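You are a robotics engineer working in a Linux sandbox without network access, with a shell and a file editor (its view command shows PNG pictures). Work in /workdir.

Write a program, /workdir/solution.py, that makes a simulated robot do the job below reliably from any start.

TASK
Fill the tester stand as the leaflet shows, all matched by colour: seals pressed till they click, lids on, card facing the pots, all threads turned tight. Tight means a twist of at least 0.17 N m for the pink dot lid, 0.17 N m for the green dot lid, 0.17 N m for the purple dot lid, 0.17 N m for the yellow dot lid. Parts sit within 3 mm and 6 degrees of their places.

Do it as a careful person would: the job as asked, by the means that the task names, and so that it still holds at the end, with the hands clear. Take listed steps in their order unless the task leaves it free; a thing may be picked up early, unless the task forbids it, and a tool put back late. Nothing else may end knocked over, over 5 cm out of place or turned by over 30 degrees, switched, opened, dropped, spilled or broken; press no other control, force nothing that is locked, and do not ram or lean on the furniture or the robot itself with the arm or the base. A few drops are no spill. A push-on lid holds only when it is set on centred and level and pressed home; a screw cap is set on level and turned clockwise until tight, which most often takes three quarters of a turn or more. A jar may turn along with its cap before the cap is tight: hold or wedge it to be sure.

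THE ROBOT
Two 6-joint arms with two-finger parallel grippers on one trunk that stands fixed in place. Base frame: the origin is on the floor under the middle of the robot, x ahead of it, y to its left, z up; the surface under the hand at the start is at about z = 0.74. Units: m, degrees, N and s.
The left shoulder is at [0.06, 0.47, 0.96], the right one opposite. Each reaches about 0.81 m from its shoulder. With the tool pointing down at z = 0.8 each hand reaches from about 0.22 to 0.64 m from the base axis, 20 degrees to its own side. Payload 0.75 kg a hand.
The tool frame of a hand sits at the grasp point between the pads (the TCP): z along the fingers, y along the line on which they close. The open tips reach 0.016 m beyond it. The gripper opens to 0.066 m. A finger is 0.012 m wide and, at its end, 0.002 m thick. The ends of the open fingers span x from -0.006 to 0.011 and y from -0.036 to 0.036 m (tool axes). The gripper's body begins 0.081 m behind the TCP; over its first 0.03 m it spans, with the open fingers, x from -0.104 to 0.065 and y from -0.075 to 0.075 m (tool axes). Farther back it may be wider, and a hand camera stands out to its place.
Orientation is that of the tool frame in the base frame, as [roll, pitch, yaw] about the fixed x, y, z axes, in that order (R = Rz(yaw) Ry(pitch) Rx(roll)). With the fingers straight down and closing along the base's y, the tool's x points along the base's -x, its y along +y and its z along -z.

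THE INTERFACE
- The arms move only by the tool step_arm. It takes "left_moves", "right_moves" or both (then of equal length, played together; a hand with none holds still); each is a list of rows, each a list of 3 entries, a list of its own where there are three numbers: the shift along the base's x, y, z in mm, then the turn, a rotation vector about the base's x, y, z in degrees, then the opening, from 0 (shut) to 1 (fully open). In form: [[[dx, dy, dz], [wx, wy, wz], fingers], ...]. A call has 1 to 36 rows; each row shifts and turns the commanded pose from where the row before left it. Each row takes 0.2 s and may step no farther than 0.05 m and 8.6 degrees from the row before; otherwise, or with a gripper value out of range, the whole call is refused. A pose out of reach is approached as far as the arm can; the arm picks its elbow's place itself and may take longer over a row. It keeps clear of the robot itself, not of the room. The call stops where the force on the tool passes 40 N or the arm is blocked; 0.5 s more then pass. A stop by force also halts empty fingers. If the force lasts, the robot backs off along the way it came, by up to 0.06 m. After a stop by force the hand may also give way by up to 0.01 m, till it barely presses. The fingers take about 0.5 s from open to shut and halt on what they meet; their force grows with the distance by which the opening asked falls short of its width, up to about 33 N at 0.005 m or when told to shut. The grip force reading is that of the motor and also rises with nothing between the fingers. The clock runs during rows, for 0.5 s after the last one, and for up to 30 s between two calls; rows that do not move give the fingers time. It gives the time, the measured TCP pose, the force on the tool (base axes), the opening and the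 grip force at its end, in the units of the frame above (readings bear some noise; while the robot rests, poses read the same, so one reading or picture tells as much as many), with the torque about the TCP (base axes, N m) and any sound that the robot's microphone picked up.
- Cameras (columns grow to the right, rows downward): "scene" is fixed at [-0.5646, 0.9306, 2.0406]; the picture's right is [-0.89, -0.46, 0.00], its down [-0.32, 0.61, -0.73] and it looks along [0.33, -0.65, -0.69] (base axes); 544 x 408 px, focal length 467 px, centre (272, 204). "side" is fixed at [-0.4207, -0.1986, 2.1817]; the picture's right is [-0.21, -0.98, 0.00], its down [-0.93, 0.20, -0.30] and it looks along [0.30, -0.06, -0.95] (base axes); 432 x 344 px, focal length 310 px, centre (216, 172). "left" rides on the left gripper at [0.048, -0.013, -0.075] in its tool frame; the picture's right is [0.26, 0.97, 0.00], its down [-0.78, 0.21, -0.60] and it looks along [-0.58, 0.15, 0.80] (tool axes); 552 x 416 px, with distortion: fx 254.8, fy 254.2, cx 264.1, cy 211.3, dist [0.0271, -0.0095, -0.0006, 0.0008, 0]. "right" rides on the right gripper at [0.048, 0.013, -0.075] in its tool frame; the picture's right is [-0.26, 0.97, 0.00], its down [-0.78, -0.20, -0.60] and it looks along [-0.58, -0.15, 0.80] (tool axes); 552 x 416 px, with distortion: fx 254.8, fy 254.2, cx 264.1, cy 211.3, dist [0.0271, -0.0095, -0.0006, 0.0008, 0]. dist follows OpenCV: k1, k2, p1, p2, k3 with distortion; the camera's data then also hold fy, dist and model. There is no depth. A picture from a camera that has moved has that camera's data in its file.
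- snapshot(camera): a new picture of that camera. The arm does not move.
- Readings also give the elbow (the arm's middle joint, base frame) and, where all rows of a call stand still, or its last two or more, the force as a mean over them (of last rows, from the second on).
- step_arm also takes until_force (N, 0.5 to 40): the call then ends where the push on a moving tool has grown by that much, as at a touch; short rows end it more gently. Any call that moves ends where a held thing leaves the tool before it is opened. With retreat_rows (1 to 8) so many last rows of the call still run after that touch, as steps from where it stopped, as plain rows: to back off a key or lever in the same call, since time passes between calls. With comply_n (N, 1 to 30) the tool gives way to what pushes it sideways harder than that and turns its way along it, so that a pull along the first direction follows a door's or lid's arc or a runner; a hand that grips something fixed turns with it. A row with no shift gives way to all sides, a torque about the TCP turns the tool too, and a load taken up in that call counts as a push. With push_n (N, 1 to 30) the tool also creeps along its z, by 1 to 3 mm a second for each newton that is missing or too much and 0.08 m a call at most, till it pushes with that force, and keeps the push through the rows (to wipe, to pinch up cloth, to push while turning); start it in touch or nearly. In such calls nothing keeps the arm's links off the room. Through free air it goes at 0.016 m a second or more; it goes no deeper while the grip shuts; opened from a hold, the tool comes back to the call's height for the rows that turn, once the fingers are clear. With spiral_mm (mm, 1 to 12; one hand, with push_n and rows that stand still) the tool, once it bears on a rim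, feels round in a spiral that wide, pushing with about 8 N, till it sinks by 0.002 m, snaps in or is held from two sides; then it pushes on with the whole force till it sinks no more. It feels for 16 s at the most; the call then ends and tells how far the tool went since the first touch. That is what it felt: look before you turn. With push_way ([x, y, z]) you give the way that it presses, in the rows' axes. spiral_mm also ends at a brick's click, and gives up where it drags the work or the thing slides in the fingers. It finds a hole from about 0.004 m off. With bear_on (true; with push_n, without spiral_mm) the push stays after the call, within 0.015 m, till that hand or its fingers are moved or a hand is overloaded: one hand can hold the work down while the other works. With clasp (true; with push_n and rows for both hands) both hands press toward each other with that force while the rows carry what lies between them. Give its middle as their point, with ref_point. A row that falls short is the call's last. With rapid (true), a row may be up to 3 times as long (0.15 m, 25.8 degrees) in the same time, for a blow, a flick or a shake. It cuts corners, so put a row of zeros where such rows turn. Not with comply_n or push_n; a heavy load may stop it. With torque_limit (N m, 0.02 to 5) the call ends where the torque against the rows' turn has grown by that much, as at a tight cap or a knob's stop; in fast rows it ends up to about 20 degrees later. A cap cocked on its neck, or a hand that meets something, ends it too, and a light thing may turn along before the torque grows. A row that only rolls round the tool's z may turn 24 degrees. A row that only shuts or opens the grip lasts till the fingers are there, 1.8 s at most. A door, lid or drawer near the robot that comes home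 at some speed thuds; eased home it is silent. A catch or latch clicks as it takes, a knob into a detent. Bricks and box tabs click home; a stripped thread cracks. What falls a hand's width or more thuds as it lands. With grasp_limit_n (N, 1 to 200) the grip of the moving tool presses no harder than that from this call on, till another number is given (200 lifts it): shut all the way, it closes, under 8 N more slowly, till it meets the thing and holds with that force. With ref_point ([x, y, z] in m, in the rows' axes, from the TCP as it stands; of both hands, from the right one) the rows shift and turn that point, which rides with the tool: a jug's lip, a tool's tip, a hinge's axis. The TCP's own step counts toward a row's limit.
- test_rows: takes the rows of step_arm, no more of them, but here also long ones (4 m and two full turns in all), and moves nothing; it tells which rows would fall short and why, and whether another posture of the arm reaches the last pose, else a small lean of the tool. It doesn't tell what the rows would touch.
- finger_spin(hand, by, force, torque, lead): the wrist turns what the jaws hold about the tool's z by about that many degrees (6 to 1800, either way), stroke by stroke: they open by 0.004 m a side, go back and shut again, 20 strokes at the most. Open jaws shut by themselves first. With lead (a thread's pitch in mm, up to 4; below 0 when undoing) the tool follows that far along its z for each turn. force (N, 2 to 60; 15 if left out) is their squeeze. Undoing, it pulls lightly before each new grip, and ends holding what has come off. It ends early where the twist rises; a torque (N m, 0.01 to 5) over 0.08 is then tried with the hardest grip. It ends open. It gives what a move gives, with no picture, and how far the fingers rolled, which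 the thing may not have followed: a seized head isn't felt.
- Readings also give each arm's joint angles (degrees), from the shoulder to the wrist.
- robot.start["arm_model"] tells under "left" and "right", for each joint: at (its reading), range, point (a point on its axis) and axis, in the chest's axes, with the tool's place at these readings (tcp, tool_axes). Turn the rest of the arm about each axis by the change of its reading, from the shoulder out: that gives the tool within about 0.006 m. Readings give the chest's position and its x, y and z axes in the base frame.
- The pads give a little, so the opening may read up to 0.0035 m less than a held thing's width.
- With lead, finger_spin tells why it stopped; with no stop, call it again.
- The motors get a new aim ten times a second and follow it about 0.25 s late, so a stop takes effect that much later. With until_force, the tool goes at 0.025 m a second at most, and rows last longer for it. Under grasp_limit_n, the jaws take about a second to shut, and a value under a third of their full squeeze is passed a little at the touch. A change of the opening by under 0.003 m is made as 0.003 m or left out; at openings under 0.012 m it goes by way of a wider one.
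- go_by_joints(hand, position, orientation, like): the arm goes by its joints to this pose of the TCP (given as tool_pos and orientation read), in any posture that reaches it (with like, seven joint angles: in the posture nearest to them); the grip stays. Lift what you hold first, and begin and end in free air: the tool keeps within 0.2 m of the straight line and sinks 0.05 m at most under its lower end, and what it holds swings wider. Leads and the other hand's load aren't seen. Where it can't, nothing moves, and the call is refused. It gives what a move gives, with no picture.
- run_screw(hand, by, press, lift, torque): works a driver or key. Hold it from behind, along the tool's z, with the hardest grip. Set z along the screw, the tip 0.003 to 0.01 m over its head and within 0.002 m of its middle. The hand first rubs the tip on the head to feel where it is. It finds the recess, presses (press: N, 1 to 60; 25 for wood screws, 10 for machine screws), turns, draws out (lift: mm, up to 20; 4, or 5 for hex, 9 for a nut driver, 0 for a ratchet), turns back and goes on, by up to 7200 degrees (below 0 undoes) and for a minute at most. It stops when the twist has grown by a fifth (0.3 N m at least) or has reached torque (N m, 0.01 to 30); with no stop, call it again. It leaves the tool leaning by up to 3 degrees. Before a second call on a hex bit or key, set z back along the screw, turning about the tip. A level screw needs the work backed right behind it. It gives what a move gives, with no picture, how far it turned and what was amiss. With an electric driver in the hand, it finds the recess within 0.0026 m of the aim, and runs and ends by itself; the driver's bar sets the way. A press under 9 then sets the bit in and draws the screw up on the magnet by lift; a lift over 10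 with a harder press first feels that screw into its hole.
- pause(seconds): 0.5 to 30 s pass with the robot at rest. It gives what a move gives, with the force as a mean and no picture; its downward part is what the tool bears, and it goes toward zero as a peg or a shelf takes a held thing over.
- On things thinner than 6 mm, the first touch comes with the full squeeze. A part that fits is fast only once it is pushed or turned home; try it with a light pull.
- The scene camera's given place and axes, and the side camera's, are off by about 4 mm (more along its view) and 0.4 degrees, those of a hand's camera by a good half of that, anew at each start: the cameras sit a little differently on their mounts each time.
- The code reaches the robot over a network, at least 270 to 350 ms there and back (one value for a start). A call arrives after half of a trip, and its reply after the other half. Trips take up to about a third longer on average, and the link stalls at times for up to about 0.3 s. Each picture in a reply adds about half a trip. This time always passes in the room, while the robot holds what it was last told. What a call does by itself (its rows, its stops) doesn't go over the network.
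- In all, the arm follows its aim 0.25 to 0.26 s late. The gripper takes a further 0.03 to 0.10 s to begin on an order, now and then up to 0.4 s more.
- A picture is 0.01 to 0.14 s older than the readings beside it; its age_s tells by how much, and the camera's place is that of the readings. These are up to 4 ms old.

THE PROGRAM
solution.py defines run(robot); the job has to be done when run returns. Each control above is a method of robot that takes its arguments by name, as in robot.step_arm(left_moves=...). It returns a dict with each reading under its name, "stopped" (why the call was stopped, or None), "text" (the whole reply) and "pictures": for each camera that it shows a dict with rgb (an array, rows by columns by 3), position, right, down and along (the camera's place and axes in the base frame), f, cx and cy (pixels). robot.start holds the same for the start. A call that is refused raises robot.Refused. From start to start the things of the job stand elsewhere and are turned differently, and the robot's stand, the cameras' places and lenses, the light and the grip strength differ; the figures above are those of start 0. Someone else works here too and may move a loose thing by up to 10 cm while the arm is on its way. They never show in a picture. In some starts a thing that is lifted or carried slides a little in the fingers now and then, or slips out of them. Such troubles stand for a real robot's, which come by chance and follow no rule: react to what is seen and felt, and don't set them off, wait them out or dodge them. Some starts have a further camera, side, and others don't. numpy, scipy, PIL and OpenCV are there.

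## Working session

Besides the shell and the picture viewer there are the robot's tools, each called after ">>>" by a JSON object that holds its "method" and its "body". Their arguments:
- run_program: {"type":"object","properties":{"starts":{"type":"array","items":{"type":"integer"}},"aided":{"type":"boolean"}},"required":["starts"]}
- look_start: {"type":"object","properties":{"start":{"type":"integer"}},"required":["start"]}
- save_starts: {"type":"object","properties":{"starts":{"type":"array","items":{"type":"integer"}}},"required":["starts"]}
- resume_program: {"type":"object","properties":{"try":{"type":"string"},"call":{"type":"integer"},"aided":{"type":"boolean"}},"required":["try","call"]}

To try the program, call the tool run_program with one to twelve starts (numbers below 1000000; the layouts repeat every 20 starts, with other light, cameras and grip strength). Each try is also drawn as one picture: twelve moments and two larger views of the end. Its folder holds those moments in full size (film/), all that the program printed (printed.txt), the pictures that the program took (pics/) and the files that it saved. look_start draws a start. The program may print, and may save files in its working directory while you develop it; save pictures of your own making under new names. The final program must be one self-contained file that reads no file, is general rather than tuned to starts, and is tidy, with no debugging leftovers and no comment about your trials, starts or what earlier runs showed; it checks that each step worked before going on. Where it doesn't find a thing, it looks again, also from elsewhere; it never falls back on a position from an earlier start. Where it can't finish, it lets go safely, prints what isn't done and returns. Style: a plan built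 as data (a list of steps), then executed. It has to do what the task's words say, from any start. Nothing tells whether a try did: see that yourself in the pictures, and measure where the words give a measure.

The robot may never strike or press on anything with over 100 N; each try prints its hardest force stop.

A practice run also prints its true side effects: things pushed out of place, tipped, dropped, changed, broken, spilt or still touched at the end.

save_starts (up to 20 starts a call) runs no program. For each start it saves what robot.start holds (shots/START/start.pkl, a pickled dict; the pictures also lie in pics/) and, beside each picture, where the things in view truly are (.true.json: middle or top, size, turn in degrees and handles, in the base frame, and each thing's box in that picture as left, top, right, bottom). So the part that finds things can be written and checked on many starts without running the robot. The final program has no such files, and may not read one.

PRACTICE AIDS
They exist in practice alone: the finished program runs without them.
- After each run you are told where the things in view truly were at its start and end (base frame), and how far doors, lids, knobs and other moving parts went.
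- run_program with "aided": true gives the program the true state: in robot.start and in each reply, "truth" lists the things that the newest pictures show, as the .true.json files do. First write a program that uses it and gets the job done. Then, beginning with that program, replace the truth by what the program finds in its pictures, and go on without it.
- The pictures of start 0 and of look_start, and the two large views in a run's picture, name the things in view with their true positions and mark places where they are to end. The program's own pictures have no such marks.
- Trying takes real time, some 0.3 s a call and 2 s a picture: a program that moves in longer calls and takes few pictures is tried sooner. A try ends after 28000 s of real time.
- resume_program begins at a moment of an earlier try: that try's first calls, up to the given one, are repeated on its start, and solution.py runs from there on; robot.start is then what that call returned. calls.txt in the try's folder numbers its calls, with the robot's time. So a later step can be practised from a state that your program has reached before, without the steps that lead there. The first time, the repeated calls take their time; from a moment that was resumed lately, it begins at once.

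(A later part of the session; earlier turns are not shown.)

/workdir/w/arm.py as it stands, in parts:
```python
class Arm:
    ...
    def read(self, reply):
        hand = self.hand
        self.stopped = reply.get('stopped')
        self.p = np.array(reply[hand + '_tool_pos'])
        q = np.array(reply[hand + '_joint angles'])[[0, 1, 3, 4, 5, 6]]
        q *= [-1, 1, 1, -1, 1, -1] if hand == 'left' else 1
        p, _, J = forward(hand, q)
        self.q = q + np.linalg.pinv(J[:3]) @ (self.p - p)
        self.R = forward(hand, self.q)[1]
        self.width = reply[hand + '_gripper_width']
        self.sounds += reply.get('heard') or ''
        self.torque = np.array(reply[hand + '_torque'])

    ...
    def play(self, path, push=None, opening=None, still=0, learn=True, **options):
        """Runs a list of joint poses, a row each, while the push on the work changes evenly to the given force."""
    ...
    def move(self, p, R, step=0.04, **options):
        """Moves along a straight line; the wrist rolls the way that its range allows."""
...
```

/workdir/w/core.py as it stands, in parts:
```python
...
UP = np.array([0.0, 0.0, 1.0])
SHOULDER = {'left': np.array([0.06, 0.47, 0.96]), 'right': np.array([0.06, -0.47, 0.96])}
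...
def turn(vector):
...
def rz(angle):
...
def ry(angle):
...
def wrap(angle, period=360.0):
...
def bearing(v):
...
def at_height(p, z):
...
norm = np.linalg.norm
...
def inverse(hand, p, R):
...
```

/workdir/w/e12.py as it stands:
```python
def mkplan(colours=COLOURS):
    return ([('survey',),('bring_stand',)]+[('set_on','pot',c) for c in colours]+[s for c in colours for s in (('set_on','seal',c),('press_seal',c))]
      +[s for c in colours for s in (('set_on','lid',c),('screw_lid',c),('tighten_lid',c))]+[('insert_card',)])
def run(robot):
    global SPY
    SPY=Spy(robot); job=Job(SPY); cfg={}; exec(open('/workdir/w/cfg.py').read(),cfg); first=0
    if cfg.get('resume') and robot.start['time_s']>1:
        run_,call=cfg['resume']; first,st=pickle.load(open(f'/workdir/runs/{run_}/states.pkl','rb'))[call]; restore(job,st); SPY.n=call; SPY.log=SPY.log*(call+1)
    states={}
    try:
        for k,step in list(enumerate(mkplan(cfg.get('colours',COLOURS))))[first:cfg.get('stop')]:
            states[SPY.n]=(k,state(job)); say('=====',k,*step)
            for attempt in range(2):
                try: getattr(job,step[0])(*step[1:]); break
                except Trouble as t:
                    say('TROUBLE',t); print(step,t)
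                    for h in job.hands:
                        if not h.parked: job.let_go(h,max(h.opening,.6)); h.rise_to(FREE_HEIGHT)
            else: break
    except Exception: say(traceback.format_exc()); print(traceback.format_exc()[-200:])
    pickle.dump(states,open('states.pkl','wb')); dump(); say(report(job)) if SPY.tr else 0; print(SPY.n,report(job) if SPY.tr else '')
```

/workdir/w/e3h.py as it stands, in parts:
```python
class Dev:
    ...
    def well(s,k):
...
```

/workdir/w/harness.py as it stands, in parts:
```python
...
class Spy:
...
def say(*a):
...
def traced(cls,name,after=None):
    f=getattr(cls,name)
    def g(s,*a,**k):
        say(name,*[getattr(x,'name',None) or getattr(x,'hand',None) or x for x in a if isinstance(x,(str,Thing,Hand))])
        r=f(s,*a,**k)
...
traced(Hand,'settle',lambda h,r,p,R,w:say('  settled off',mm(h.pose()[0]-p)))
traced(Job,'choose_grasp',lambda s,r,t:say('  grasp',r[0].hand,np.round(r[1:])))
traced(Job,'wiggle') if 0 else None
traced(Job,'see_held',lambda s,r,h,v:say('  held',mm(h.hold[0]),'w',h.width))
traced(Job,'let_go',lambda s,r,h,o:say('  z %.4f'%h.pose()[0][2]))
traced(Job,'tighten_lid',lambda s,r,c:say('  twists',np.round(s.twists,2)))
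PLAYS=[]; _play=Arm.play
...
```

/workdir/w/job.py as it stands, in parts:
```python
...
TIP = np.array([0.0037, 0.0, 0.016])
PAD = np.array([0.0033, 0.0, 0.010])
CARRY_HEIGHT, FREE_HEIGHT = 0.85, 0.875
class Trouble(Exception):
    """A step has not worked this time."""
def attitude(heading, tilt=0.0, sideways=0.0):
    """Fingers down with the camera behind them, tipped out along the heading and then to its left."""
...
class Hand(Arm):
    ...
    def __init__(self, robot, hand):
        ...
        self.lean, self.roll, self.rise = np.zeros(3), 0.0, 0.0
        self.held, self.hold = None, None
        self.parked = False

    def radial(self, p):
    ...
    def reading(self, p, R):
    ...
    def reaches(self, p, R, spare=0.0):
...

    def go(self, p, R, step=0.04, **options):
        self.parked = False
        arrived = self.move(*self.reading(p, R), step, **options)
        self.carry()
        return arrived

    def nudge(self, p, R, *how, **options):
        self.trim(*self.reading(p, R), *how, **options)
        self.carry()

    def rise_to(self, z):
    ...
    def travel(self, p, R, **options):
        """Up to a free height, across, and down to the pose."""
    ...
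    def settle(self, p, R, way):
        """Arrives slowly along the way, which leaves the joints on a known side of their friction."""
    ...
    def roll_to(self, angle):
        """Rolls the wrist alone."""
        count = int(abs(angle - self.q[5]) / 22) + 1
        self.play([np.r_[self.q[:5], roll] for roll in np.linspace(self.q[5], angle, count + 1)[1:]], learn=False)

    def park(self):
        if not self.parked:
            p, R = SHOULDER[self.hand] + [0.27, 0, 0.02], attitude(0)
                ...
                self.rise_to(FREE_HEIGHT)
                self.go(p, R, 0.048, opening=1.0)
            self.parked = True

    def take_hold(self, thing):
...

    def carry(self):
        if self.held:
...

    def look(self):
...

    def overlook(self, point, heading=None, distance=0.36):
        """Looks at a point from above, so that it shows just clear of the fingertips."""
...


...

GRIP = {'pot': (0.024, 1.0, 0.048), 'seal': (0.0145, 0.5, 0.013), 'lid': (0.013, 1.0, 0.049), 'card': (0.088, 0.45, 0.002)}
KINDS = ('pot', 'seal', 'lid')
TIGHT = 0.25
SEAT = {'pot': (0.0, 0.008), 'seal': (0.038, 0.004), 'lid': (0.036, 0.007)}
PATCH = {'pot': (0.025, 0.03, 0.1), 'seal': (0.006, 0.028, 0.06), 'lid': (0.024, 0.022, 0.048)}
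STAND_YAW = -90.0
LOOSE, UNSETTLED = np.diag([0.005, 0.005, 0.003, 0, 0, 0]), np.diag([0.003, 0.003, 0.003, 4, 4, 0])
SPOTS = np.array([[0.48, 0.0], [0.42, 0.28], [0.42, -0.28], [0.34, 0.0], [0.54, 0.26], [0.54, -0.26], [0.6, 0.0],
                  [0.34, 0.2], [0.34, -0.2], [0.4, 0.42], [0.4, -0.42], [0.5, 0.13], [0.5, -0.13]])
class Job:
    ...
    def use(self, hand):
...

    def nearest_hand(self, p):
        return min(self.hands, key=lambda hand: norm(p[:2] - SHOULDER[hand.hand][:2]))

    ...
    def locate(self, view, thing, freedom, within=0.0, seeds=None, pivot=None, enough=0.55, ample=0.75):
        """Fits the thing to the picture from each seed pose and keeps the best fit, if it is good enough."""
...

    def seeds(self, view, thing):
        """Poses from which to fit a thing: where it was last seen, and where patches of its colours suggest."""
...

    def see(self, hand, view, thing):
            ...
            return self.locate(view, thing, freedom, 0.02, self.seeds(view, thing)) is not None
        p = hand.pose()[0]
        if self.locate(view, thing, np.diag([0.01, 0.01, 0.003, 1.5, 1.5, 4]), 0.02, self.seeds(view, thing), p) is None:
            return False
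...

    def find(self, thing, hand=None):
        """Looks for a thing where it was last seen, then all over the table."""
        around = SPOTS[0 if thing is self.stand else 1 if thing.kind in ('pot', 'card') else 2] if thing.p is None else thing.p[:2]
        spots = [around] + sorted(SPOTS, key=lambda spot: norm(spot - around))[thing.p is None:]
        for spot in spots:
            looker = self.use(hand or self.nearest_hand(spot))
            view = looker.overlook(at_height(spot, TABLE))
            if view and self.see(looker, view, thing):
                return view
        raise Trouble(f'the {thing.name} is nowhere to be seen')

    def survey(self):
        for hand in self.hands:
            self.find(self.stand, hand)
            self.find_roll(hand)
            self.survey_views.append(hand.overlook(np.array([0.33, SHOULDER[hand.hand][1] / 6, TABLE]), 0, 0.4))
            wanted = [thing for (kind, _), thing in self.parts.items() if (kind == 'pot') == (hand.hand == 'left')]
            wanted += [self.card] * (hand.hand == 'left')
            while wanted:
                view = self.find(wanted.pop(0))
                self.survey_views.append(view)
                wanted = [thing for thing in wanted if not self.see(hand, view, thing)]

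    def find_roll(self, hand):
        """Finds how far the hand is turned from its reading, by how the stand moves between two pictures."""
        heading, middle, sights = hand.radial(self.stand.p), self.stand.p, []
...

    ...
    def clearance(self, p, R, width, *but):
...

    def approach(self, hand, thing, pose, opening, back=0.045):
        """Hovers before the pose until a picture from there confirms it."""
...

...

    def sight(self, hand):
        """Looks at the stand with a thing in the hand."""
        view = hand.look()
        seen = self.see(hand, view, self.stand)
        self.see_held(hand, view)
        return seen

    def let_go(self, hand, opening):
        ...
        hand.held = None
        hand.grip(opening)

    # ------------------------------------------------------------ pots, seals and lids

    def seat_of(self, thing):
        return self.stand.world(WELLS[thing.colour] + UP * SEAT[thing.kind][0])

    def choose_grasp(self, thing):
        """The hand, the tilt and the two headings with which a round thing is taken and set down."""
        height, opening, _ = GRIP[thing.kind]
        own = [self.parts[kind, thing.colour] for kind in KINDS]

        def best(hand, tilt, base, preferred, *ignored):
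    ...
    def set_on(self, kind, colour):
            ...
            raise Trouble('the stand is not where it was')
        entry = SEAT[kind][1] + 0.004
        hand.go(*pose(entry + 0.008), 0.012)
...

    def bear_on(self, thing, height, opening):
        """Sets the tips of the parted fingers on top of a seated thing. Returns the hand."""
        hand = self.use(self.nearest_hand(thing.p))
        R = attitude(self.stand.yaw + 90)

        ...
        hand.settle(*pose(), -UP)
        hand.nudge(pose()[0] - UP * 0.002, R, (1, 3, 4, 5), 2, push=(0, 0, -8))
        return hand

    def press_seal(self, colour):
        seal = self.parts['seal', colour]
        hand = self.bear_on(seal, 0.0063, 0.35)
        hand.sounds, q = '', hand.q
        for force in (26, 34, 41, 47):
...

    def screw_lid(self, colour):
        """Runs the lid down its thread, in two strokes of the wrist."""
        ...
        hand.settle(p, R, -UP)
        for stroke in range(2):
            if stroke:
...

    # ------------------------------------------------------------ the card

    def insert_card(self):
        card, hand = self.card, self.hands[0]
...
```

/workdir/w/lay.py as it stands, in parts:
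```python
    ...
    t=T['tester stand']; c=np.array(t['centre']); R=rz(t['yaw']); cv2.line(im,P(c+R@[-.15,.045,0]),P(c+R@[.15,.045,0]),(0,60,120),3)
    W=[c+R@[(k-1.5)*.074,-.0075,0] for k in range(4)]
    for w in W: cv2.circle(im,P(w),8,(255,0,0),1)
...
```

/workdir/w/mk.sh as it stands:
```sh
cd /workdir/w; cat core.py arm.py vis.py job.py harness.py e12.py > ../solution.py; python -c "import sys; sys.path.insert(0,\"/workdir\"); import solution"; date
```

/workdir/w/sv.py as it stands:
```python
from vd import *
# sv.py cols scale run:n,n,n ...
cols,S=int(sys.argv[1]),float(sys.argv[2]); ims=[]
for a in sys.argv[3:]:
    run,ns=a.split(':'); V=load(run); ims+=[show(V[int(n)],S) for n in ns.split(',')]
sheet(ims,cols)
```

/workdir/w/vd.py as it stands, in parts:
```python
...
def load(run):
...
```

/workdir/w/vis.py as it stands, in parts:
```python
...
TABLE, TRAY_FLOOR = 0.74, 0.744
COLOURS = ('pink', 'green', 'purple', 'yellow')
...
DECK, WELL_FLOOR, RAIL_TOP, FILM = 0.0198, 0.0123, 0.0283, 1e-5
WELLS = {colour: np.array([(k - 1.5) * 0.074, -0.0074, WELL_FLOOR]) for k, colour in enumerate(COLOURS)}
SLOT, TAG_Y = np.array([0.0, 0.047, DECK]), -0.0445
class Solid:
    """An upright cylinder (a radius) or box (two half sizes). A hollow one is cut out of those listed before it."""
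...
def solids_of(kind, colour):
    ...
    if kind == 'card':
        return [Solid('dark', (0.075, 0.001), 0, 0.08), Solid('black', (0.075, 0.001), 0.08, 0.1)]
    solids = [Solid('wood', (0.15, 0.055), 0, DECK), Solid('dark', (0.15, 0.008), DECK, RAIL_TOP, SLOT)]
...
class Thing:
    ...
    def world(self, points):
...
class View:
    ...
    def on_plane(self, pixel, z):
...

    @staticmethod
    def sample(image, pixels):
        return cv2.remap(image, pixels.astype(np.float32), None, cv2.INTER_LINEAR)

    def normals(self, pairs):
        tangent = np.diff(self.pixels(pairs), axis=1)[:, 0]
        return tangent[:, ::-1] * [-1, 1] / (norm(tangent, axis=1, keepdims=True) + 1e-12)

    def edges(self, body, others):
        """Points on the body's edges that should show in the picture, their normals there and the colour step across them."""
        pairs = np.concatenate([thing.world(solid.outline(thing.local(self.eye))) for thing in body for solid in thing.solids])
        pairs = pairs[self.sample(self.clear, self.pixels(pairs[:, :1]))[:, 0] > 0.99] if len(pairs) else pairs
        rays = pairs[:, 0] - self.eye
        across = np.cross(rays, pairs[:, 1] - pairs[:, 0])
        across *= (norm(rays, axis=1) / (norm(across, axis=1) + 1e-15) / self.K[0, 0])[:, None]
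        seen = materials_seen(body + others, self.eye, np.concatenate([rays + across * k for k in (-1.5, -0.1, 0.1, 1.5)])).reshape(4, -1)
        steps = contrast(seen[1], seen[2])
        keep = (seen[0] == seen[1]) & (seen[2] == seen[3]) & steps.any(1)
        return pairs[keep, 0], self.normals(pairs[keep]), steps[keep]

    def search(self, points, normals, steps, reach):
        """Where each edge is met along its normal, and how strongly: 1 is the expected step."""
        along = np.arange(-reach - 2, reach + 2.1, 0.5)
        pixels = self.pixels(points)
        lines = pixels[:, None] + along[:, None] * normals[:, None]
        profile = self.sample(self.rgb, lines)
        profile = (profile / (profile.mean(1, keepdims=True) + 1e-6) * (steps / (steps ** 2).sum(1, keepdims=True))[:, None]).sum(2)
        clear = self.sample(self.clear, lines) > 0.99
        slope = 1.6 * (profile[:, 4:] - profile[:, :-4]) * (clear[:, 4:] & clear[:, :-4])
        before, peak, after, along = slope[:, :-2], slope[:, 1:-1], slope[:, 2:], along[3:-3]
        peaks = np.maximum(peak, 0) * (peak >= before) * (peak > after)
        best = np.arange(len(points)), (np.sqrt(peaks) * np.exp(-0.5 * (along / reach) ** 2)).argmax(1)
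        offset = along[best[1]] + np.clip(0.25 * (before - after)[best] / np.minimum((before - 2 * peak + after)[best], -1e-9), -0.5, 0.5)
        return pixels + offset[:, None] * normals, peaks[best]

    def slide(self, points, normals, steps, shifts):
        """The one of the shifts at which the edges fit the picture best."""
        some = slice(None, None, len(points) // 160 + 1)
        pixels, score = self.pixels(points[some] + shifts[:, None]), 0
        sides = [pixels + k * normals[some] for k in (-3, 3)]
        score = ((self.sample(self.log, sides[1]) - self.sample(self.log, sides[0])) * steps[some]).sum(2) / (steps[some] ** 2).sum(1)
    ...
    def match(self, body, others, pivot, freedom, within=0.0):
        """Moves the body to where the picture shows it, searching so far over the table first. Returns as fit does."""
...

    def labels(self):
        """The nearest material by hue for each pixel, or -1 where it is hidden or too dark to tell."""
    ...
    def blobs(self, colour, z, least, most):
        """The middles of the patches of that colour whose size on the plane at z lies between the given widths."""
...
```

```bash
cd /workdir/w; cp job.py job_v1.py; cp vis.py vis_v1.py; python - <<'E'
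def sub(s,a,b):
    assert s.count(a)==1,(s.count(a),a); return s.replace(a,b)
def between(s,a,b,new):
    i=s.index(a); j=s.index(b,i) if b else len(s); return s[:i]+new+s[j:]
v=open('vis.py').read()
v=sub(v,"""        return [Solid('dark', (0.075, 0.001), 0, 0.08), Solid('black', (0.075, 0.001), 0.08, 0.1)]""",
"""        return [Solid('dark', (0.075, FILM), 0, 0.08, (0, -0.001)), Solid('black', (0.075, FILM), 0.08, 0.1, (0, -0.001))]""")
v=sub(v,"""    def labels(self):""","""    def ringed(self, lid):
        \"\"\"Whether the coloured dot has a bright ring round it, as on a lid.\"\"\"
        circle = np.array([rz(angle)[0] for angle in range(0, 360, 15)])
        pixels = self.pixels(lid.world(np.array([0.0205 * circle, 0.012 * circle]) + UP * 0.024))
        ring, dot = self.sample(self.log.mean(2), pixels)
        clear = (self.sample(self.clear, pixels) > 0.99).all(0)
        return (ring - dot > -0.08)[clear].sum() > clear.sum() / 2

    def labels(self):""")
open('vis.py','w').write(v)

a=open('arm.py').read()
a=sub(a,"""        self.torque = np.array(reply[hand + '_torque'])""","""        self.force, self.twist = norm(reply[hand + '_wrist_force']), abs(reply[hand + '_torque'][2])""")
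open('arm.py','w').write(a)

j=open('job.py').read()
j=sub(j,"""        self.held, self.hold = None, None
        self.parked = False
""","""        self.held, self.hold = None, None
        self.parked, self.idle_twists = False, []
""")
j=between(j,"    def go(self","    def nudge(","""    def go(self, p, R, step=0.04, **options):
        self.parked = False
        arrived = self.move(*self.reading(p, R), step, **options)
        self.carry()
        if not arrived and self.stopped:
            raise Trouble(f'the {self.hand} hand was {self.stopped}')

""")
j=sub(j,"""self.q[5], angle, count + 1)[1:]], learn=False)
""","""self.q[5], angle, count + 1)[1:]], learn=False)
        if not self.push.any():
            self.idle_twists.append(self.twist)
""")
j=sub(j,"""                self.go(p, R, 0.048, opening=1.0)
            self.parked""","""                self.go(p, R, 0.048, opening=None if self.held else 1.0)
            self.parked""")
j=between(j,"    def overlook(","\n\n# ---","""    def overlook(self, point, heading=None, distance=0.36, least_tilt=0):
        \"\"\"Looks at a point from above, so that it shows just clear of the fingertips.\"\"\"
        heading = self.radial(point) if heading is None else heading
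        for tilt in range(least_tilt, 50, 5):
            R = attitude(heading, tilt)
            p = point - R @ (self.mount[0] + distance * np.array([-0.35, 0, 0.94]))
            if self.reaches(p, R, 0.01):
                self.rise_to(FREE_HEIGHT)
                self.go(p, R, 0.048, opening=1.0)
                return self.look()
""")
j=sub(j,"TIGHT = 0.25\n","TIGHT = 0.17\n")
j=sub(j,"""LOOSE, UNSETTLED = np.diag([0.005, 0.005, 0.003, 0, 0, 0]), np.diag([0.003, 0.003, 0.003, 4, 4, 0])""",
"""LOOSE, UNSETTLED = np.diag([0.005, 0.005, 0.003, 0, 0, 0]), np.diag([0.003, 0.003, 0.003, 4, 4, 0])
LEANING = np.diag([0.005, 0.005, 0.002, 1, 2, 3])""")
j=between(j,"    def seeds(","        p = hand.pose()[0]\n        if self.locate(view, thing, np.diag([0.01","""    @staticmethod
    def kind_at(view, colour, pixel):
        \"\"\"Which kind of loose thing fits a patch of colour best.\"\"\"
        def score(kind):
            thing = Thing(kind, colour)
            thing.p = at_height(view.on_plane(pixel, TRAY_FLOOR + PATCH[kind][0]), TRAY_FLOOR)
            return view.match([thing], [], thing.p, LOOSE, 0.02)[1] * (kind != 'lid' or view.ringed(thing))
        return max(KINDS, key=score)

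    def seeds(self, view, thing):
        \"\"\"Poses from which to fit a thing: where it was last seen, and where patches of its colours suggest.\"\"\"
        last = thing.p
        if last is not None:
            yield last, thing.R
        if thing is self.stand:
            tags = [(well[0], tag) for colour, well in WELLS.items() for tag in view.blobs(colour, TABLE + DECK, 0.015, 0.05)]
            for (x, a), (x2, b) in itertools.combinations(tags, 2):
                if x2 > x and abs(norm(b - a) - (x2 - x)) < 0.012:
                    R = rz(bearing(b - a))
                    yield (a + b) / 2 - R @ [(x + x2) / 2, TAG_Y, DECK], R
        elif thing is self.card:
            yield from ((at_height(self.whereabouts(thing) if last is None else last, TRAY_FLOOR), rz(STAND_YAW + yaw)) for yaw in (0, -8, 8, -16, 16))
        else:
            height, least, most = PATCH[thing.kind]
            for p in view.blobs(thing.colour, TRAY_FLOOR + height, least, most):
                if min(norm((p - shoulder)[:2]) for shoulder in SHOULDER.values()) < 0.7:
                    if self.kind_at(view, thing.colour, view.pixels(p)) == thing.kind:
                        yield at_height(p, TRAY_FLOOR), np.eye(3)

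    def whereabouts(self, thing):
        \"\"\"Where a thing was last seen, or else where things of its kind are likely to be.\"\"\"
        if thing.p is not None:
            return thing.p[:2]
        if thing is self.card:
            return np.median([self.parts['pot', colour].p[:2] for colour in COLOURS], axis=0) + [0.11, 0]
        return SPOTS[0 if thing is self.stand else 1 if thing.kind == 'pot' else 2]

    def see(self, hand, view, thing):
        \"\"\"Finds the thing in the picture. The stand also tells how the hand really leans and how high it is.\"\"\"
        if thing is self.card:
            return any(self.locate(view, thing, LEANING, within, self.seeds(view, thing), enough=0.62) is not None for within in (0.02, 0.1))
        if thing is not self.stand:
            return self.locate(view, thing, LOOSE, 0.02, self.seeds(view, thing)) is not None
""")
j=between(j,"    def find(self","    def find_roll","""    def find(self, thing, hand=None):
        \"\"\"Looks for a thing where it was last seen, then all over the table.\"\"\"
        around = self.whereabouts(thing)
        for spot in [around] + [spot for spot in sorted(SPOTS, key=lambda spot: norm(spot - around)) if norm(spot - around) > 0.02]:
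            free = [other for other in self.hands if not other.held]
            looker = self.use(hand if hand in free else self.nearest_hand(spot, free))
            view = looker.overlook(at_height(spot, TABLE), least_tilt=20 * (thing is self.card))
            if view and self.see(looker, view, thing):
                return view
        raise Trouble(f'the {thing.name} is nowhere to be seen')

    def survey(self):
        for hand in self.hands:
            self.find(self.stand, hand)
            self.find_roll(hand)
            self.survey_views.append(hand.overlook(np.array([0.33, SHOULDER[hand.hand][1] / 6, TABLE]), 0, 0.4))
            wanted = [thing for (kind, _), thing in self.parts.items() if (kind == 'pot') == (hand.hand == 'left')]
            while wanted:
                view = self.find(wanted.pop(0), hand)
                self.survey_views.append(view)
                wanted = [thing for thing in wanted if not self.see(hand, view, thing)]
            if self.card.p is None:
                self.find(self.card, hand)

""")
j=sub(j,"""    def nearest_hand(self, p):
        return min(self.hands, key""","""    def nearest_hand(self, p, hands=None):
        return min(hands or self.hands, key""")
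j=between(j,"    def approach(","    def sight(","""    def approach(self, hand, thing, pose, opening, back=0.045, aside=0.0):
        \"\"\"Hovers before the pose until a picture from there confirms it.\"\"\"
        for _ in range(3):
            p, R = pose()
            hover = p - back * R[:, 2]
            if not hand.reaches(hover, R, -0.008):
                break
            hand.travel(hover + aside * R[:, 1], R, opening=opening)
            if not self.see(hand, hand.look(), thing):
                self.find(thing)
                break
            moved = norm(pose()[0] - p)
            if moved < 0.008:
                return
            if moved > 0.025:
                break
        raise Trouble(f'the {thing.name} is not where it was')

    @staticmethod
    def close(hand, width):
        if not max(width - 0.004, 0.0004) < hand.grip(0.0) < width + 0.004:
            raise Trouble('the fingers closed on the wrong width')

    def grasp(self, hand, thing, pose, aside=0.0):
        _, opening, width = GRIP[thing.kind]
        self.approach(self.use(hand), thing, pose, opening, aside=aside)
        p, R = pose()
        if aside:
            hand.go(p - 0.04 * R[:, 2], R, 0.015)
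        hand.settle(p, R, R[:, 2])
        self.close(hand, width)
        p, R = hand.pose()
        upright = thing.R[:, 2] - R[:, 1] * (R[:, 1] @ thing.R[:, 2])
        sideways = R[:, 1] * np.sign(R[:, 1] @ thing.R[:, 1] + 1e-9)
        thing.R = np.c_[np.cross(sideways, upright / norm(upright)), sideways, upright / norm(upright)]
        thing.p = thing.p - R[:, 1] * (R[:, 1] @ (thing.p - p))
        hand.take_hold(thing)
        hand.go(p + UP * (0.03 if thing is self.card else 0.02), R, 0.01)
        self.see_held(hand, hand.look())

    def see_held(self, hand, view):
        \"\"\"Finds how the held thing sits in the fingers, where it may have slid.\"\"\"
        thing, (p, R) = hand.held, hand.pose()
        if not hand.still_holds():
            raise Trouble(f'the {thing.name} slipped out')
        freedom = np.kron(np.eye(2), R) * [0.002, 0.0004, 0.002, 0.5, 2.5, 0.5 * (thing is self.card)]
        seeds = [(thing.p - UP * down + R[:, 0] * along, thing.R) for down in (0, 0.004, 0.008) for along in (0, -0.004, 0.004)]
        if self.locate(view, thing, freedom, seeds=seeds, pivot=p + R @ PAD, enough=0.5, ample=0.6) is not None:
            hand.take_hold(thing)

""")
j=sub(j,"""    def carry(self):""","""    def still_holds(self):
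        if self.held and self.width < 0.2 * GRIP[self.held.kind][2]:
            self.held.p, self.held.R = at_height(self.held.p, TRAY_FLOOR), rz(self.held.yaw)
            self.held = None
        return self.held is not None

    def carry(self):""")
j=sub(j,"""        view = hand.look()
        seen = self.see(hand, view, self.stand)
        self.see_held(hand, view)
        return seen
""","""        view, before = hand.look(), self.stand.world(list(WELLS.values()))
        seen = self.see(hand, view, self.stand)
        self.see_held(hand, view)
        if not seen:
            self.find(self.stand)
        if not seen or norm(self.stand.world(list(WELLS.values())) - before, axis=1).max() > 0.025:
            raise Trouble('the stand is not where it was')
""")
j=sub(j,"""        hand.grip(opening)

""","""        hand.grip(opening)

    def recover(self):
        \"\"\"Draws the hands up after a trouble. What is carried stays in the hand.\"\"\"
        for hand in self.hands:
            if not hand.parked and hand.command:
                if not hand.still_holds():
                    self.let_go(hand, max(hand.opening, min(1.0, hand.width / 0.066 + 0.2)))
                hand.rise_to(FREE_HEIGHT)

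""")
j=between(j,"    def choose_grasp(","        entry = SEAT","""    def choose_heading(self, hand, tilt, thing, base, preferred, *ignored):
        \"\"\"The cost and the heading of the best grip on a round thing that stands at the base.\"\"\"
        height, opening, _ = GRIP[thing.kind]
        options = [(np.inf, 0)]
        for heading in hand.radial(base) + np.arange(-80, 81, 10):
            R = attitude(heading, tilt)
            p = base + UP * height - R @ PAD
            if hand.reaches(p, R, 0.004) and hand.reaches(at_height(p, CARRY_HEIGHT), R, 0.004):
                room = self.clearance(p, R, 0.066 * opening, *ignored)
                options.append((abs(wrap(heading - preferred)) / 40 + 1000 * max(0, 0.003 - room), heading))
        return min(options)

    def seat_heading(self, hand, tilt, thing):
        own = [self.parts[kind, thing.colour] for kind in KINDS]
        return self.choose_heading(hand, tilt, thing, self.seat_of(thing), self.stand.yaw + 90, *own)

    def pick_up(self, thing):
        \"\"\"Takes a round thing with the hand and the tilt with which it can also be set on its seat.\"\"\"
        choices = []
        for hand, tilt in itertools.product(self.hands, range(0, 46, 3)):
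            put = self.seat_heading(hand, tilt, thing)
            take = self.choose_heading(hand, tilt, thing, thing.p, hand.radial(thing.p), thing) if put[0] < np.inf else put
            choices.append((tilt / 6 + take[0] + put[0], hand, tilt, take[1]))
        cost, hand, tilt, heading = min(choices, key=lambda choice: choice[0])
        if cost == np.inf:
            raise Trouble(f'no hand reaches both the {thing.name} and its place')
        R = attitude(heading, tilt)
        self.grasp(hand, thing, lambda: (thing.world(UP * GRIP[thing.kind][0]) - R @ PAD, R))
        return hand

    def holder(self, thing):
        return next((self.use(hand) for hand in self.hands if hand.held is thing), None)

    def set_on(self, kind, colour):
        thing, opening = self.parts[kind, colour], GRIP[kind][1]
        hand = self.holder(thing) or self.pick_up(thing)
        tilt = np.degrees(np.arcsin(-hand.hold[1][0, 2]))
        cost, heading = self.seat_heading(hand, tilt, thing)
        heading = heading if cost < np.inf else hand.radial(self.seat_of(thing))

        def pose(above):
            R = attitude(heading, tilt)
            R = turn(np.degrees(np.cross(R @ hand.hold[1][:, 2], UP))) @ R
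            return self.seat_of(thing) + UP * above - R @ hand.hold[0], R

        hand.travel(*pose(CARRY_HEIGHT - 0.01 - pose(0)[0][2]))
        self.sight(hand)
""")
j=between(j,"    def screw_lid(","    # ------------------------------------------------------------ the card","""    def screw_on(self, colour):
        lid = self.parts['lid', colour]
        hand = self.use(self.nearest_hand(lid.p))
        self.run_down(hand, lid)
        self.tighten(hand, lid)

    def run_down(self, hand, lid):
        \"\"\"Runs the lid down its thread, in two strokes of the wrist.\"\"\"
        def pose(heading=self.stand.yaw + 90):
            R = attitude(heading)
            return lid.p + UP * 0.011 - R @ [0.0005, 0, PAD[2]], R

        self.approach(hand, self.stand, pose, 0.93, 0.04)
        p, R = pose(hand.radial(lid.p) + 155)
        hand.roll_to(-155)
        hand.settle(p, R, -UP)
        for stroke in range(2):
            if stroke:
                hand.roll_to(-155)
                hand.nudge(p, R)
            self.close(hand, GRIP['lid'][2])
            hand.play([hand.q] * 2, push=(0, 0, -10))
            hand.roll_to(155)
            self.let_go(hand, 0.93)
        hand.rise_to(0.84)
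        hand.roll_to(0)
        lid.p = self.seat_of(lid) - UP * 0.004

    def tighten(self, hand, lid):
        \"\"\"Twists the lid under a firm push, which wedges the pot in its well, till the twist is felt.\"\"\"
        self.bear_on(hand, lid, 0.024, 0.58)
        middle, R = hand.p + hand.R @ TIP, hand.R
        path = [inverse(hand.hand, middle - rz(-angle) @ R @ TIP, rz(-angle) @ R) for angle in range(0, 101, 4)]
        force, twists = 33, []
        hand.play(path[:1] * 3, push=(0, 0, -force))
        for first in range(1, len(path), 5):
            force += np.clip(35.5 - hand.force, -4, 4)
            if hand.stopped or not hand.play(path[first:first + 5], push=(0, 0, -force)):
                break
            twists.append(hand.twist - np.median(hand.idle_twists))
            if len(twists) >= 3 and np.mean(twists[-2:]) > 1.35 * TIGHT:
                break
        hand.play([hand.q] * 3, push=(0, 0, 0), learn=False)
        hand.rise_to(0.84)
        self.twists = twists
        if len(twists) < 2 or np.mean(sorted(twists)[-2:]) < 1.15 * TIGHT:
            raise Trouble(f'the {lid.name} is not tight')

""")
j=sub(j,"""    def bear_on(self, thing, height, opening):
        \"\"\"Sets the tips of the parted fingers on top of a seated thing. Returns the hand.\"\"\"
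        hand = self.use(self.nearest_hand(thing.p))
""","""    def bear_on(self, hand, thing, height, opening):
        \"\"\"Sets the tips of the parted fingers on top of a seated thing.\"\"\"
""")
j=sub(j,"""push=(0, 0, -8))
        return hand
""","""push=(0, 0, -8))
""")
j=sub(j,"""        hand = self.bear_on(seal, 0.0063, 0.35)
""","""        hand = self.use(self.nearest_hand(seal.p))
        self.bear_on(hand, seal, 0.0063, 0.35)
""")
j=between(j,"    def insert_card(",None,"""    def pick_up_card(self):
        \"\"\"Pinches the top of the card near the end that the camera sees.\"\"\"
        card = self.card
        hand, pinch = self.hands[0], np.array([-0.045, 0, GRIP['card'][0]])

        def grip(p, R, tilt):
            return p + R @ pinch - R @ attitude(0, tilt) @ PAD, R @ attitude(0, tilt)

        places = [(card.p + UP * 0.04, card.R), (self.stand.world(SLOT) + UP * 0.07, self.stand.R)]
        tilt = next((tilt for tilt in range(6, 37, 3) if all(hand.reaches(*grip(*place, tilt), 0.006) for place in places)), 36)
        self.grasp(hand, card, lambda: grip(card.p, card.R, tilt), aside=-0.05)
        return hand

    def insert_card(self):
        card, corner = self.card, np.array([-0.075, 0, 0])
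        hand = self.holder(card) or self.pick_up_card()

        def pose(inside, above, slant):
            \"\"\"The card's near corner so far inside the slot's end and above its floor, with the far corner raised.\"\"\"
            R = self.stand.R @ ry(-slant)
            p = self.stand.world(SLOT + corner + [inside, 0, above]) - R @ corner
            return p - R @ hand.hold[1].T @ hand.hold[0], R @ hand.hold[1].T

        hand.go(at_height(hand.pose()[0] + [-0.03, 0, 0], pose(0, 0.065, 0)[0][2]), hand.pose()[1], 0.02)
        hand.travel(*pose(0.007, 0.055, 3))
        self.sight(hand)
        hand.go(*pose(0.007, 0.023, 3), 0.012)
        hand.go(*pose(0.007, 0.013, 3), 0.006)
        for _ in range(3):
            self.sight(hand)
            miss = norm((pose(0.007, 0.013, 3)[0] - hand.pose()[0])[:2])
            hand.nudge(*pose(0.007, 0.013, 3))
            if miss < 0.001:
                break
        hand.nudge(*pose(0.007, 0.003, 3), (1, 3, 4, 5), 3)
        self.sight(hand)
        hand.nudge(*pose(-0.001, 0.003, 3), (1, 3, 4, 5), 3, learn=False)
        self.sight(hand)
        hand.go(*pose(-0.001, 0, 0), 0.002, push=(0, 0, -3))
        self.sight(hand)
        self.let_go(hand, GRIP['card'][1])
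        hand.go(hand.pose()[0] + UP * 0.04, hand.pose()[1], 0.01)
        view = hand.overlook(self.stand.world(SLOT), self.stand.yaw + 90, 0.3, 20) or hand.overlook(self.stand.world(SLOT), None, 0.3, 20)
        self.see(hand, view, self.stand)
        self.see(hand, view, card)
""")
j=j.replace("'card': (0.088, 0.45, 0.002)","'card': (0.088, 0.45, 0.002)")
open('job.py','w').write(j)

h=open('harness.py').read()
h=sub(h,"traced(Job,'choose_grasp',lambda s,r,t:say('  grasp',r[0].hand,np.round(r[1:])))\n","")
h=sub(h,"traced(Job,'tighten_lid',lambda s,r,c:say('  twists',np.round(s.twists,2)))","""_t=Job.tighten
def tighten(j,h,l):
    try: _t(j,h,l)
    finally: say('  twists',np.round(getattr(j,'twists',[]),2),'idle',np.round(h.idle_twists,2))
Job.tighten=tighten""")
h=h.replace("""    def g(s,*a,**k):
        say(name,""","""    def g(s,*a,**k):
        if name in('find','approach','drag_stand'): say(name,""")
open('harness.py','w').write(h)
e=open('e12.py').read()
e=sub(e,"('screw_lid',c),('tighten_lid',c)","('screw_on',c)")
e=sub(e,"range(2)","range(4)")
e=between(e,"                    for h in job.hands:","            else: break","                    job.recover()\n")
open('e12.py','w').write(e)
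E
grep -n "heard\|stopped" ../runs/01[5-8]*/trace.txt ../runs/015*/printed.txt | cut -c1-200 | head -8; echo "colours=('pink','yellow')" > cfg.py; sh mk.sh
```

```text
../runs/017_start1/trace.txt:37:[34 63s]   >> stopped in row 20 (left hand): the held thing left the tool; the commanded pose is now the measured one
../runs/017_start1/trace.txt:48:[51 93s]   >> stopped in row 10 (left hand): the held thing left the tool; the commanded pose is now the measured one
../runs/017_start1/trace.txt:59:[69 123s]   >> stopped in row 8 (left hand): the held thing left the tool; the commanded pose is now the measured one
../runs/017_start1/trace.txt:70:[87 153s]   >> stopped in row 11 (left hand): the held thing left the tool; the commanded pose is now the measured one
../runs/017_start1/trace.txt:81:[105 183s]   >> stopped in row 11 (left hand): the held thing left the tool; the commanded pose is now the measured one
../runs/017_start1/trace.txt:92:[123 213s]   >> stopped in row 10 (left hand): the held thing left the tool; the commanded pose is now the measured one
../runs/017_start1/trace.txt:103:[140 242s]   >> stopped in row 11 (left hand): the held thing left the tool; the commanded pose is now the measured one
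../runs/017_start1/trace.txt:114:[158 272s]   >> stopped in row 11 (left hand): the held thing left the tool; the commanded pose is now the measured one
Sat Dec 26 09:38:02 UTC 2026
```

```bash
cd /workdir/w; sed -i "s/restore(job,st); SPY.n=call;/restore(job,st); first=cfg.get('first',first); SPY.n=call;/" e12.py; printf "colours=('pink','yellow')\nresume=('018_start10',313)\nfirst=12\n" > cfg.py; sh mk.sh; sed -n '312,316p' ../runs/018_start10/calls.txt | cut -c1-120
```

```text
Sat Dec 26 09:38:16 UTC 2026
312 498.2 s step_arm
313 499.3 s step_arm
314 500.6 s step_arm
315 503.4 s step_arm
316 506.9 s step_arm
```

>>> {"method": "resume_program", "body": {"try": "018_start10", "call": 313, "aided": true}}

```text
start 10: the program ran to its end; ended at 549 s after 35 calls; force stops 0; side effects: none; picture: runs/019_start10/film.png
truly, at the start (base frame, m): tester stand middle [0.427, 0.032, 0.754], turned -169.0 degrees; pink pot middle [0.384, 0.362, 0.765], turned -88.0 degrees; green pot middle [0.3, 0.359, 0.765], turned -88.0 degrees; purple pot middle [0.394, 0.289, 0.765], turned 165.0 degrees; yellow pot middle [0.303, 0.275, 0.765], turned -88.0 degrees; header card middle [0.459, 0.322, 0.794], turned -88.0 degrees; pink seal middle [0.485, -0.188, 0.752], turned 90.0 degrees; pink dot lid middle [0.347, -0.272, 0.756], turned 90.0 degrees; green seal middle [0.278, -0.188, 0.752], turned 90.0 degrees; green dot lid middle [0.485, -0.272, 0.756], turned 90.0 degrees; purple seal middle [0.416, -0.188, 0.752], turned 90.0 degrees; purple dot lid middle [0.278, -0.272, 0.756], turned 90.0 degrees; yellow seal middle [0.347, -0.188, 0.752], turned 90.0 degrees; yellow dot lid middle [0.416, -0.272, 0.756], turned 90.0 degrees; lid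 tray middle [0.382, -0.23, 0.745], turned -90.0 degrees; pot tray middle [0.369, 0.319, 0.75], turned -88.0 degrees
truly, at the end (base frame, m): tester stand middle [0.248, 0.025, 0.754], turned -89.0 degrees; pink pot middle [0.237, 0.137, 0.773], turned 130.0 degrees; green pot middle [0.297, 0.36, 0.765], turned -88.0 degrees; purple pot middle [0.391, 0.289, 0.765], turned 165.0 degrees; yellow pot middle [0.243, -0.086, 0.773], turned 101.0 degrees; header card middle [0.296, 0.025, 0.802], turned -89.0 degrees; pink seal middle [0.237, 0.137, 0.796], turned -58.0 degrees; pink dot lid middle [0.237, 0.137, 0.796], turned 171.0 degrees; green seal middle [0.278, -0.188, 0.752], turned 90.0 degrees; green dot lid middle [0.485, -0.272, 0.756], turned 90.0 degrees; purple seal middle [0.416, -0.188, 0.752], turned 90.0 degrees; purple dot lid middle [0.278, -0.272, 0.756], turned 90.0 degrees; yellow seal middle [0.243, -0.086, 0.796], turned -158.0 degrees; yellow dot lid middle [0.243, -0.086, 0.796], turned 48.0 degrees; lid tray middle [0.382, -0.23, 0.745], turned -90.0 degrees; pot tray middle [0.366, 0.32, 0.75], turned -88.0 degrees
truly, parts that move: microwave door turns from 0 (shut) to 100 (open) degrees: 0 at the start, 0 to 0 on the way, 0 at the end
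348 pip[-1,-2,0] t0 yep[0,0,0] t0 pis[-1,-2,36] t0 yes[0,0,36] t0 pil[-1,-2,32] t0 yel[0,0,32] t0 cac[1,1,-8] t1
```

```bash
cd /workdir/w; cut -c1-150 ../runs/019_start10/trace.txt; python - <<'E'
import pickle
L=pickle.load(open('/workdir/runs/019_start10/log.pkl','rb'))
for i in range(314,len(L)):
    n,k,r=L[i]
    if 'left_tool_pos' in r: print(i,r['left_tool_pos'],r['left_orientation'],[round(x) for x in r['left_wrist_force']],[(t['centre'],t['yaw'],t['tilt']) for t in r.get('truth',[]) if t['name']=='header card'])
E
```

```text
[313 499s] ===== 12 insert_card
[315 503s] approach left card
[318 508s]   l see card [0.55, 0.7, 0.37, 0.85] d[6.7,4.4,0.9] tilt2.6 err[1.7,1.0,0.8] yaw-0.1
[318 508s]   q [-13.   8. 114.  -9.  56.  81.] left lean[ 0.1  1.  -0. ] roll-0.1 rise-0.3
[322 514s]   settled off [-0.6,-0.9,-1.4]
[325 518s]   l see card [0.68] d[0.1,3.3,-0.4] tilt1.9 err[0.9,3.6,0.2] yaw0.2
[325 518s]   held [-28.7,0.1,101.0] w 0.0008
[329 524s]   l see stand [0.96] d[-3.8,6.1,0.6] tilt0.4 err[-4.9,-0.4,0.6] yaw0.2
[329 524s]   l see card [0.86] d[0.1,0.0,-0.1] tilt3.5 err[-1.2,0.8,1.2] yaw-0.1
[329 524s]   held [-28.6,0.2,101.1] w 0.0008
[332 527s]   l see stand [0.91] d[1.2,-0.6,0.6] tilt0.4 err[-2.6,-0.7,0.6] yaw0.2
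[332 527s]   l see card [0.88] d[0.0,-0.1,0.1] tilt3.3 err[-0.1,-0.1,0.5] yaw0.4
[332 527s]   held [-28.8,0.3,101.1] w 0.0008
[334 529s]   l see stand [0.98] d[-0.2,0.2,-0.2] tilt0.2 err[-2.1,-0.9,-0.2] yaw0.1
[334 529s]   l see card [0.88] d[0.0,0.0,-0.0] tilt3.6 err[-0.2,-0.0,0.2] yaw0.2
[334 529s]   held [-28.7,0.3,101.1] w 0.0008
[336 531s]   l see stand [0.88] d[-0.1,-0.1,-0.4] tilt0.1 err[-2.0,-1.5,-0.4] yaw0.2
[336 531s]   l see card [0.86] d[0.0,0.0,0.0] tilt4.0 err[-0.4,-0.8,1.2] yaw0.1
[336 531s]   held [-28.7,0.3,101.1] w 0.0008
[339 534s]   l see stand [0.9] d[0.3,0.1,0.3] tilt0.1 err[-1.5,-1.1,0.3] yaw0.3
[339 534s]   l see card [0.85] d[-0.1,0.1,0.0] tilt3.1 err[0.6,0.4,0.8] yaw0.3
[339 534s]   held [-28.7,0.2,101.0] w 0.0008
[341 536s]   l see stand [0.9] d[-0.1,-0.1,0.2] tilt0.0 err[-1.4,-1.1,0.2] yaw0.1
[341 536s]   l see card [0.86] d[-0.1,-0.0,0.1] tilt1.3 err[0.6,1.6,0.8] yaw0.3
[341 536s]   held [-28.7,0.1,101.0] w 0.0008
[343 539s]   l see stand [0.88] d[0.2,0.5,0.0] tilt0.2 err[-1.3,-0.7,0.0] yaw0.0
[343 539s]   l see card [0.88] d[0.0,0.1,0.0] tilt0.2 err[-0.3,2.7,0.9] yaw0.4
[343 539s]   held [-28.6,0.1,101.0] w 0.0008
[345 543s]   z 0.8548
[348 548s]   l see stand [0.48, 0.12] NO
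[348 548s]   l see card [0.98] d[-8.0,-6.4,-0.1] tilt0.5 err[-9.3,-2.7,3.7] yaw0.3
[348 548s] pip[-1,-2,0] t0 yep[0,0,0] t0 pis[-1,-2,36] t0 yes[0,0,36] t0 pil[-1,-2,32] t0 yel[0,0,32] t0 cac[1,1,-8] t1
314 [0.3306, 0.4719, 0.9813] [-179.8, 0.8, -180.0] [1, 0, 0] [([0.459, 0.322, 0.794], -88.0, 3)]
315 [0.3306, 0.4719, 0.9813] [-179.8, 0.8, -180.0] [0, 0, 0] [([0.459, 0.322, 0.794], -88.0, 3)]
316 [0.4062, 0.3665, 0.8973] [-179.6, 7.1, 91.6] [-4, 0, 0] [([0.459, 0.322, 0.794], -88.0, 3)]
317 [0.4056, 0.3665, 0.8868] [-179.5, 7.3, 91.3] [1, 0, 2] [([0.459, 0.322, 0.794], -88.0, 3)]
319 [0.4534, 0.3691, 0.8827] [176.6, 6.5, 91.6] [-4, 0, -1] [([0.459, 0.322, 0.794], -88.0, 3)]
320 [0.4541, 0.3676, 0.8562] [176.5, 6.2, 91.6] [0, 1, 3] [([0.459, 0.322, 0.794], -88.0, 3)]
321 [0.4556, 0.3656, 0.8428] [176.5, 6.3, 91.6] [1, 0, 2] [([0.459, 0.322, 0.794], -88.0, 3)]
322 [0.4543, 0.3646, 0.8419] [176.7, 6.5, 91.5] [2, -1, 1] [([0.459, 0.322, 0.794], -88.0, 3)]
323 [0.4532, 0.365, 0.8421] [177.1, 6.4, 91.5] [-1, 0, 0] [([0.457, 0.322, 0.794], -88.0, 3)]
324 [0.4527, 0.3652, 0.872] [177.1, 6.3, 91.2] [0, 0, -4] [([0.456, 0.323, 0.824], -89.0, 3)]
326 [0.4212, 0.3659, 0.9222] [177.2, 6.0, 91.3] [6, 0, -1] [([0.424, 0.324, 0.874], -89.0, 3)]
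327 [0.2889, 0.0591, 0.9234] [179.8, 9.5, 92.7] [-2, 6, 0] [([0.293, 0.015, 0.877], -88.0, 3)]
328 [0.2904, 0.0562, 0.9149] [179.5, 10.3, 93.0] [0, 0, 2] [([0.295, 0.011, 0.869], -87.0, 4)]
330 [0.2905, 0.0627, 0.8823] [-179.8, 9.9, 91.3] [0, 0, 2] [([0.293, 0.018, 0.836], -89.0, 3)]
331 [0.2903, 0.0632, 0.8728] [-179.8, 9.9, 91.5] [0, 0, 3] [([0.292, 0.019, 0.826], -89.0, 3)]
333 [0.2909, 0.0627, 0.8712] [-180.0, 10.0, 91.3] [-2, 1, 0] [([0.293, 0.018, 0.825], -89.0, 4)]
335 [0.2921, 0.0615, 0.8713] [179.7, 10.4, 91.2] [-1, 0, 1] [([0.294, 0.017, 0.825], -89.0, 4)]
337 [0.2922, 0.0616, 0.8711] [179.7, 10.4, 91.2] [-2, -1, 1] [([0.295, 0.017, 0.825], -89.0, 4)]
338 [0.2931, 0.0622, 0.8607] [179.9, 9.7, 91.4] [-3, 3, 1] [([0.295, 0.018, 0.814], -89.0, 3)]
340 [0.2931, 0.0699, 0.8624] [179.8, 7.6, 91.5] [1, -2, -3] [([0.295, 0.027, 0.814], -89.0, 1)]
342 [0.2936, 0.0671, 0.8544] [-179.4, 6.3, 91.6] [-4, 5, 0] [([0.295, 0.026, 0.806], -89.0, 0)]
344 [0.2935, 0.0664, 0.8556] [-179.3, 6.1, 91.5] [-3, 5, 1] [([0.295, 0.025, 0.806], -89.0, 1)]
345 [0.2937, 0.0665, 0.8557] [-179.3, 6.1, 91.5] [1, -1, 1] [([0.296, 0.025, 0.802], -89.0, 1)]
346 [0.2944, 0.0669, 0.8954] [-179.6, 6.1, 91.5] [0, 0, -3] [([0.296, 0.025, 0.802], -89.0, 1)]
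347 [0.1717, 0.0338, 0.9362] [-179.9, 19.2, -178.9] [1, -1, -3] [([0.296, 0.025, 0.802], -89.0, 1)]
```

```bash
cd /workdir/w; python sv.py 3 0.9 19_10:318,325,329,336,343,348 && echo ok
```

```text
ok
```

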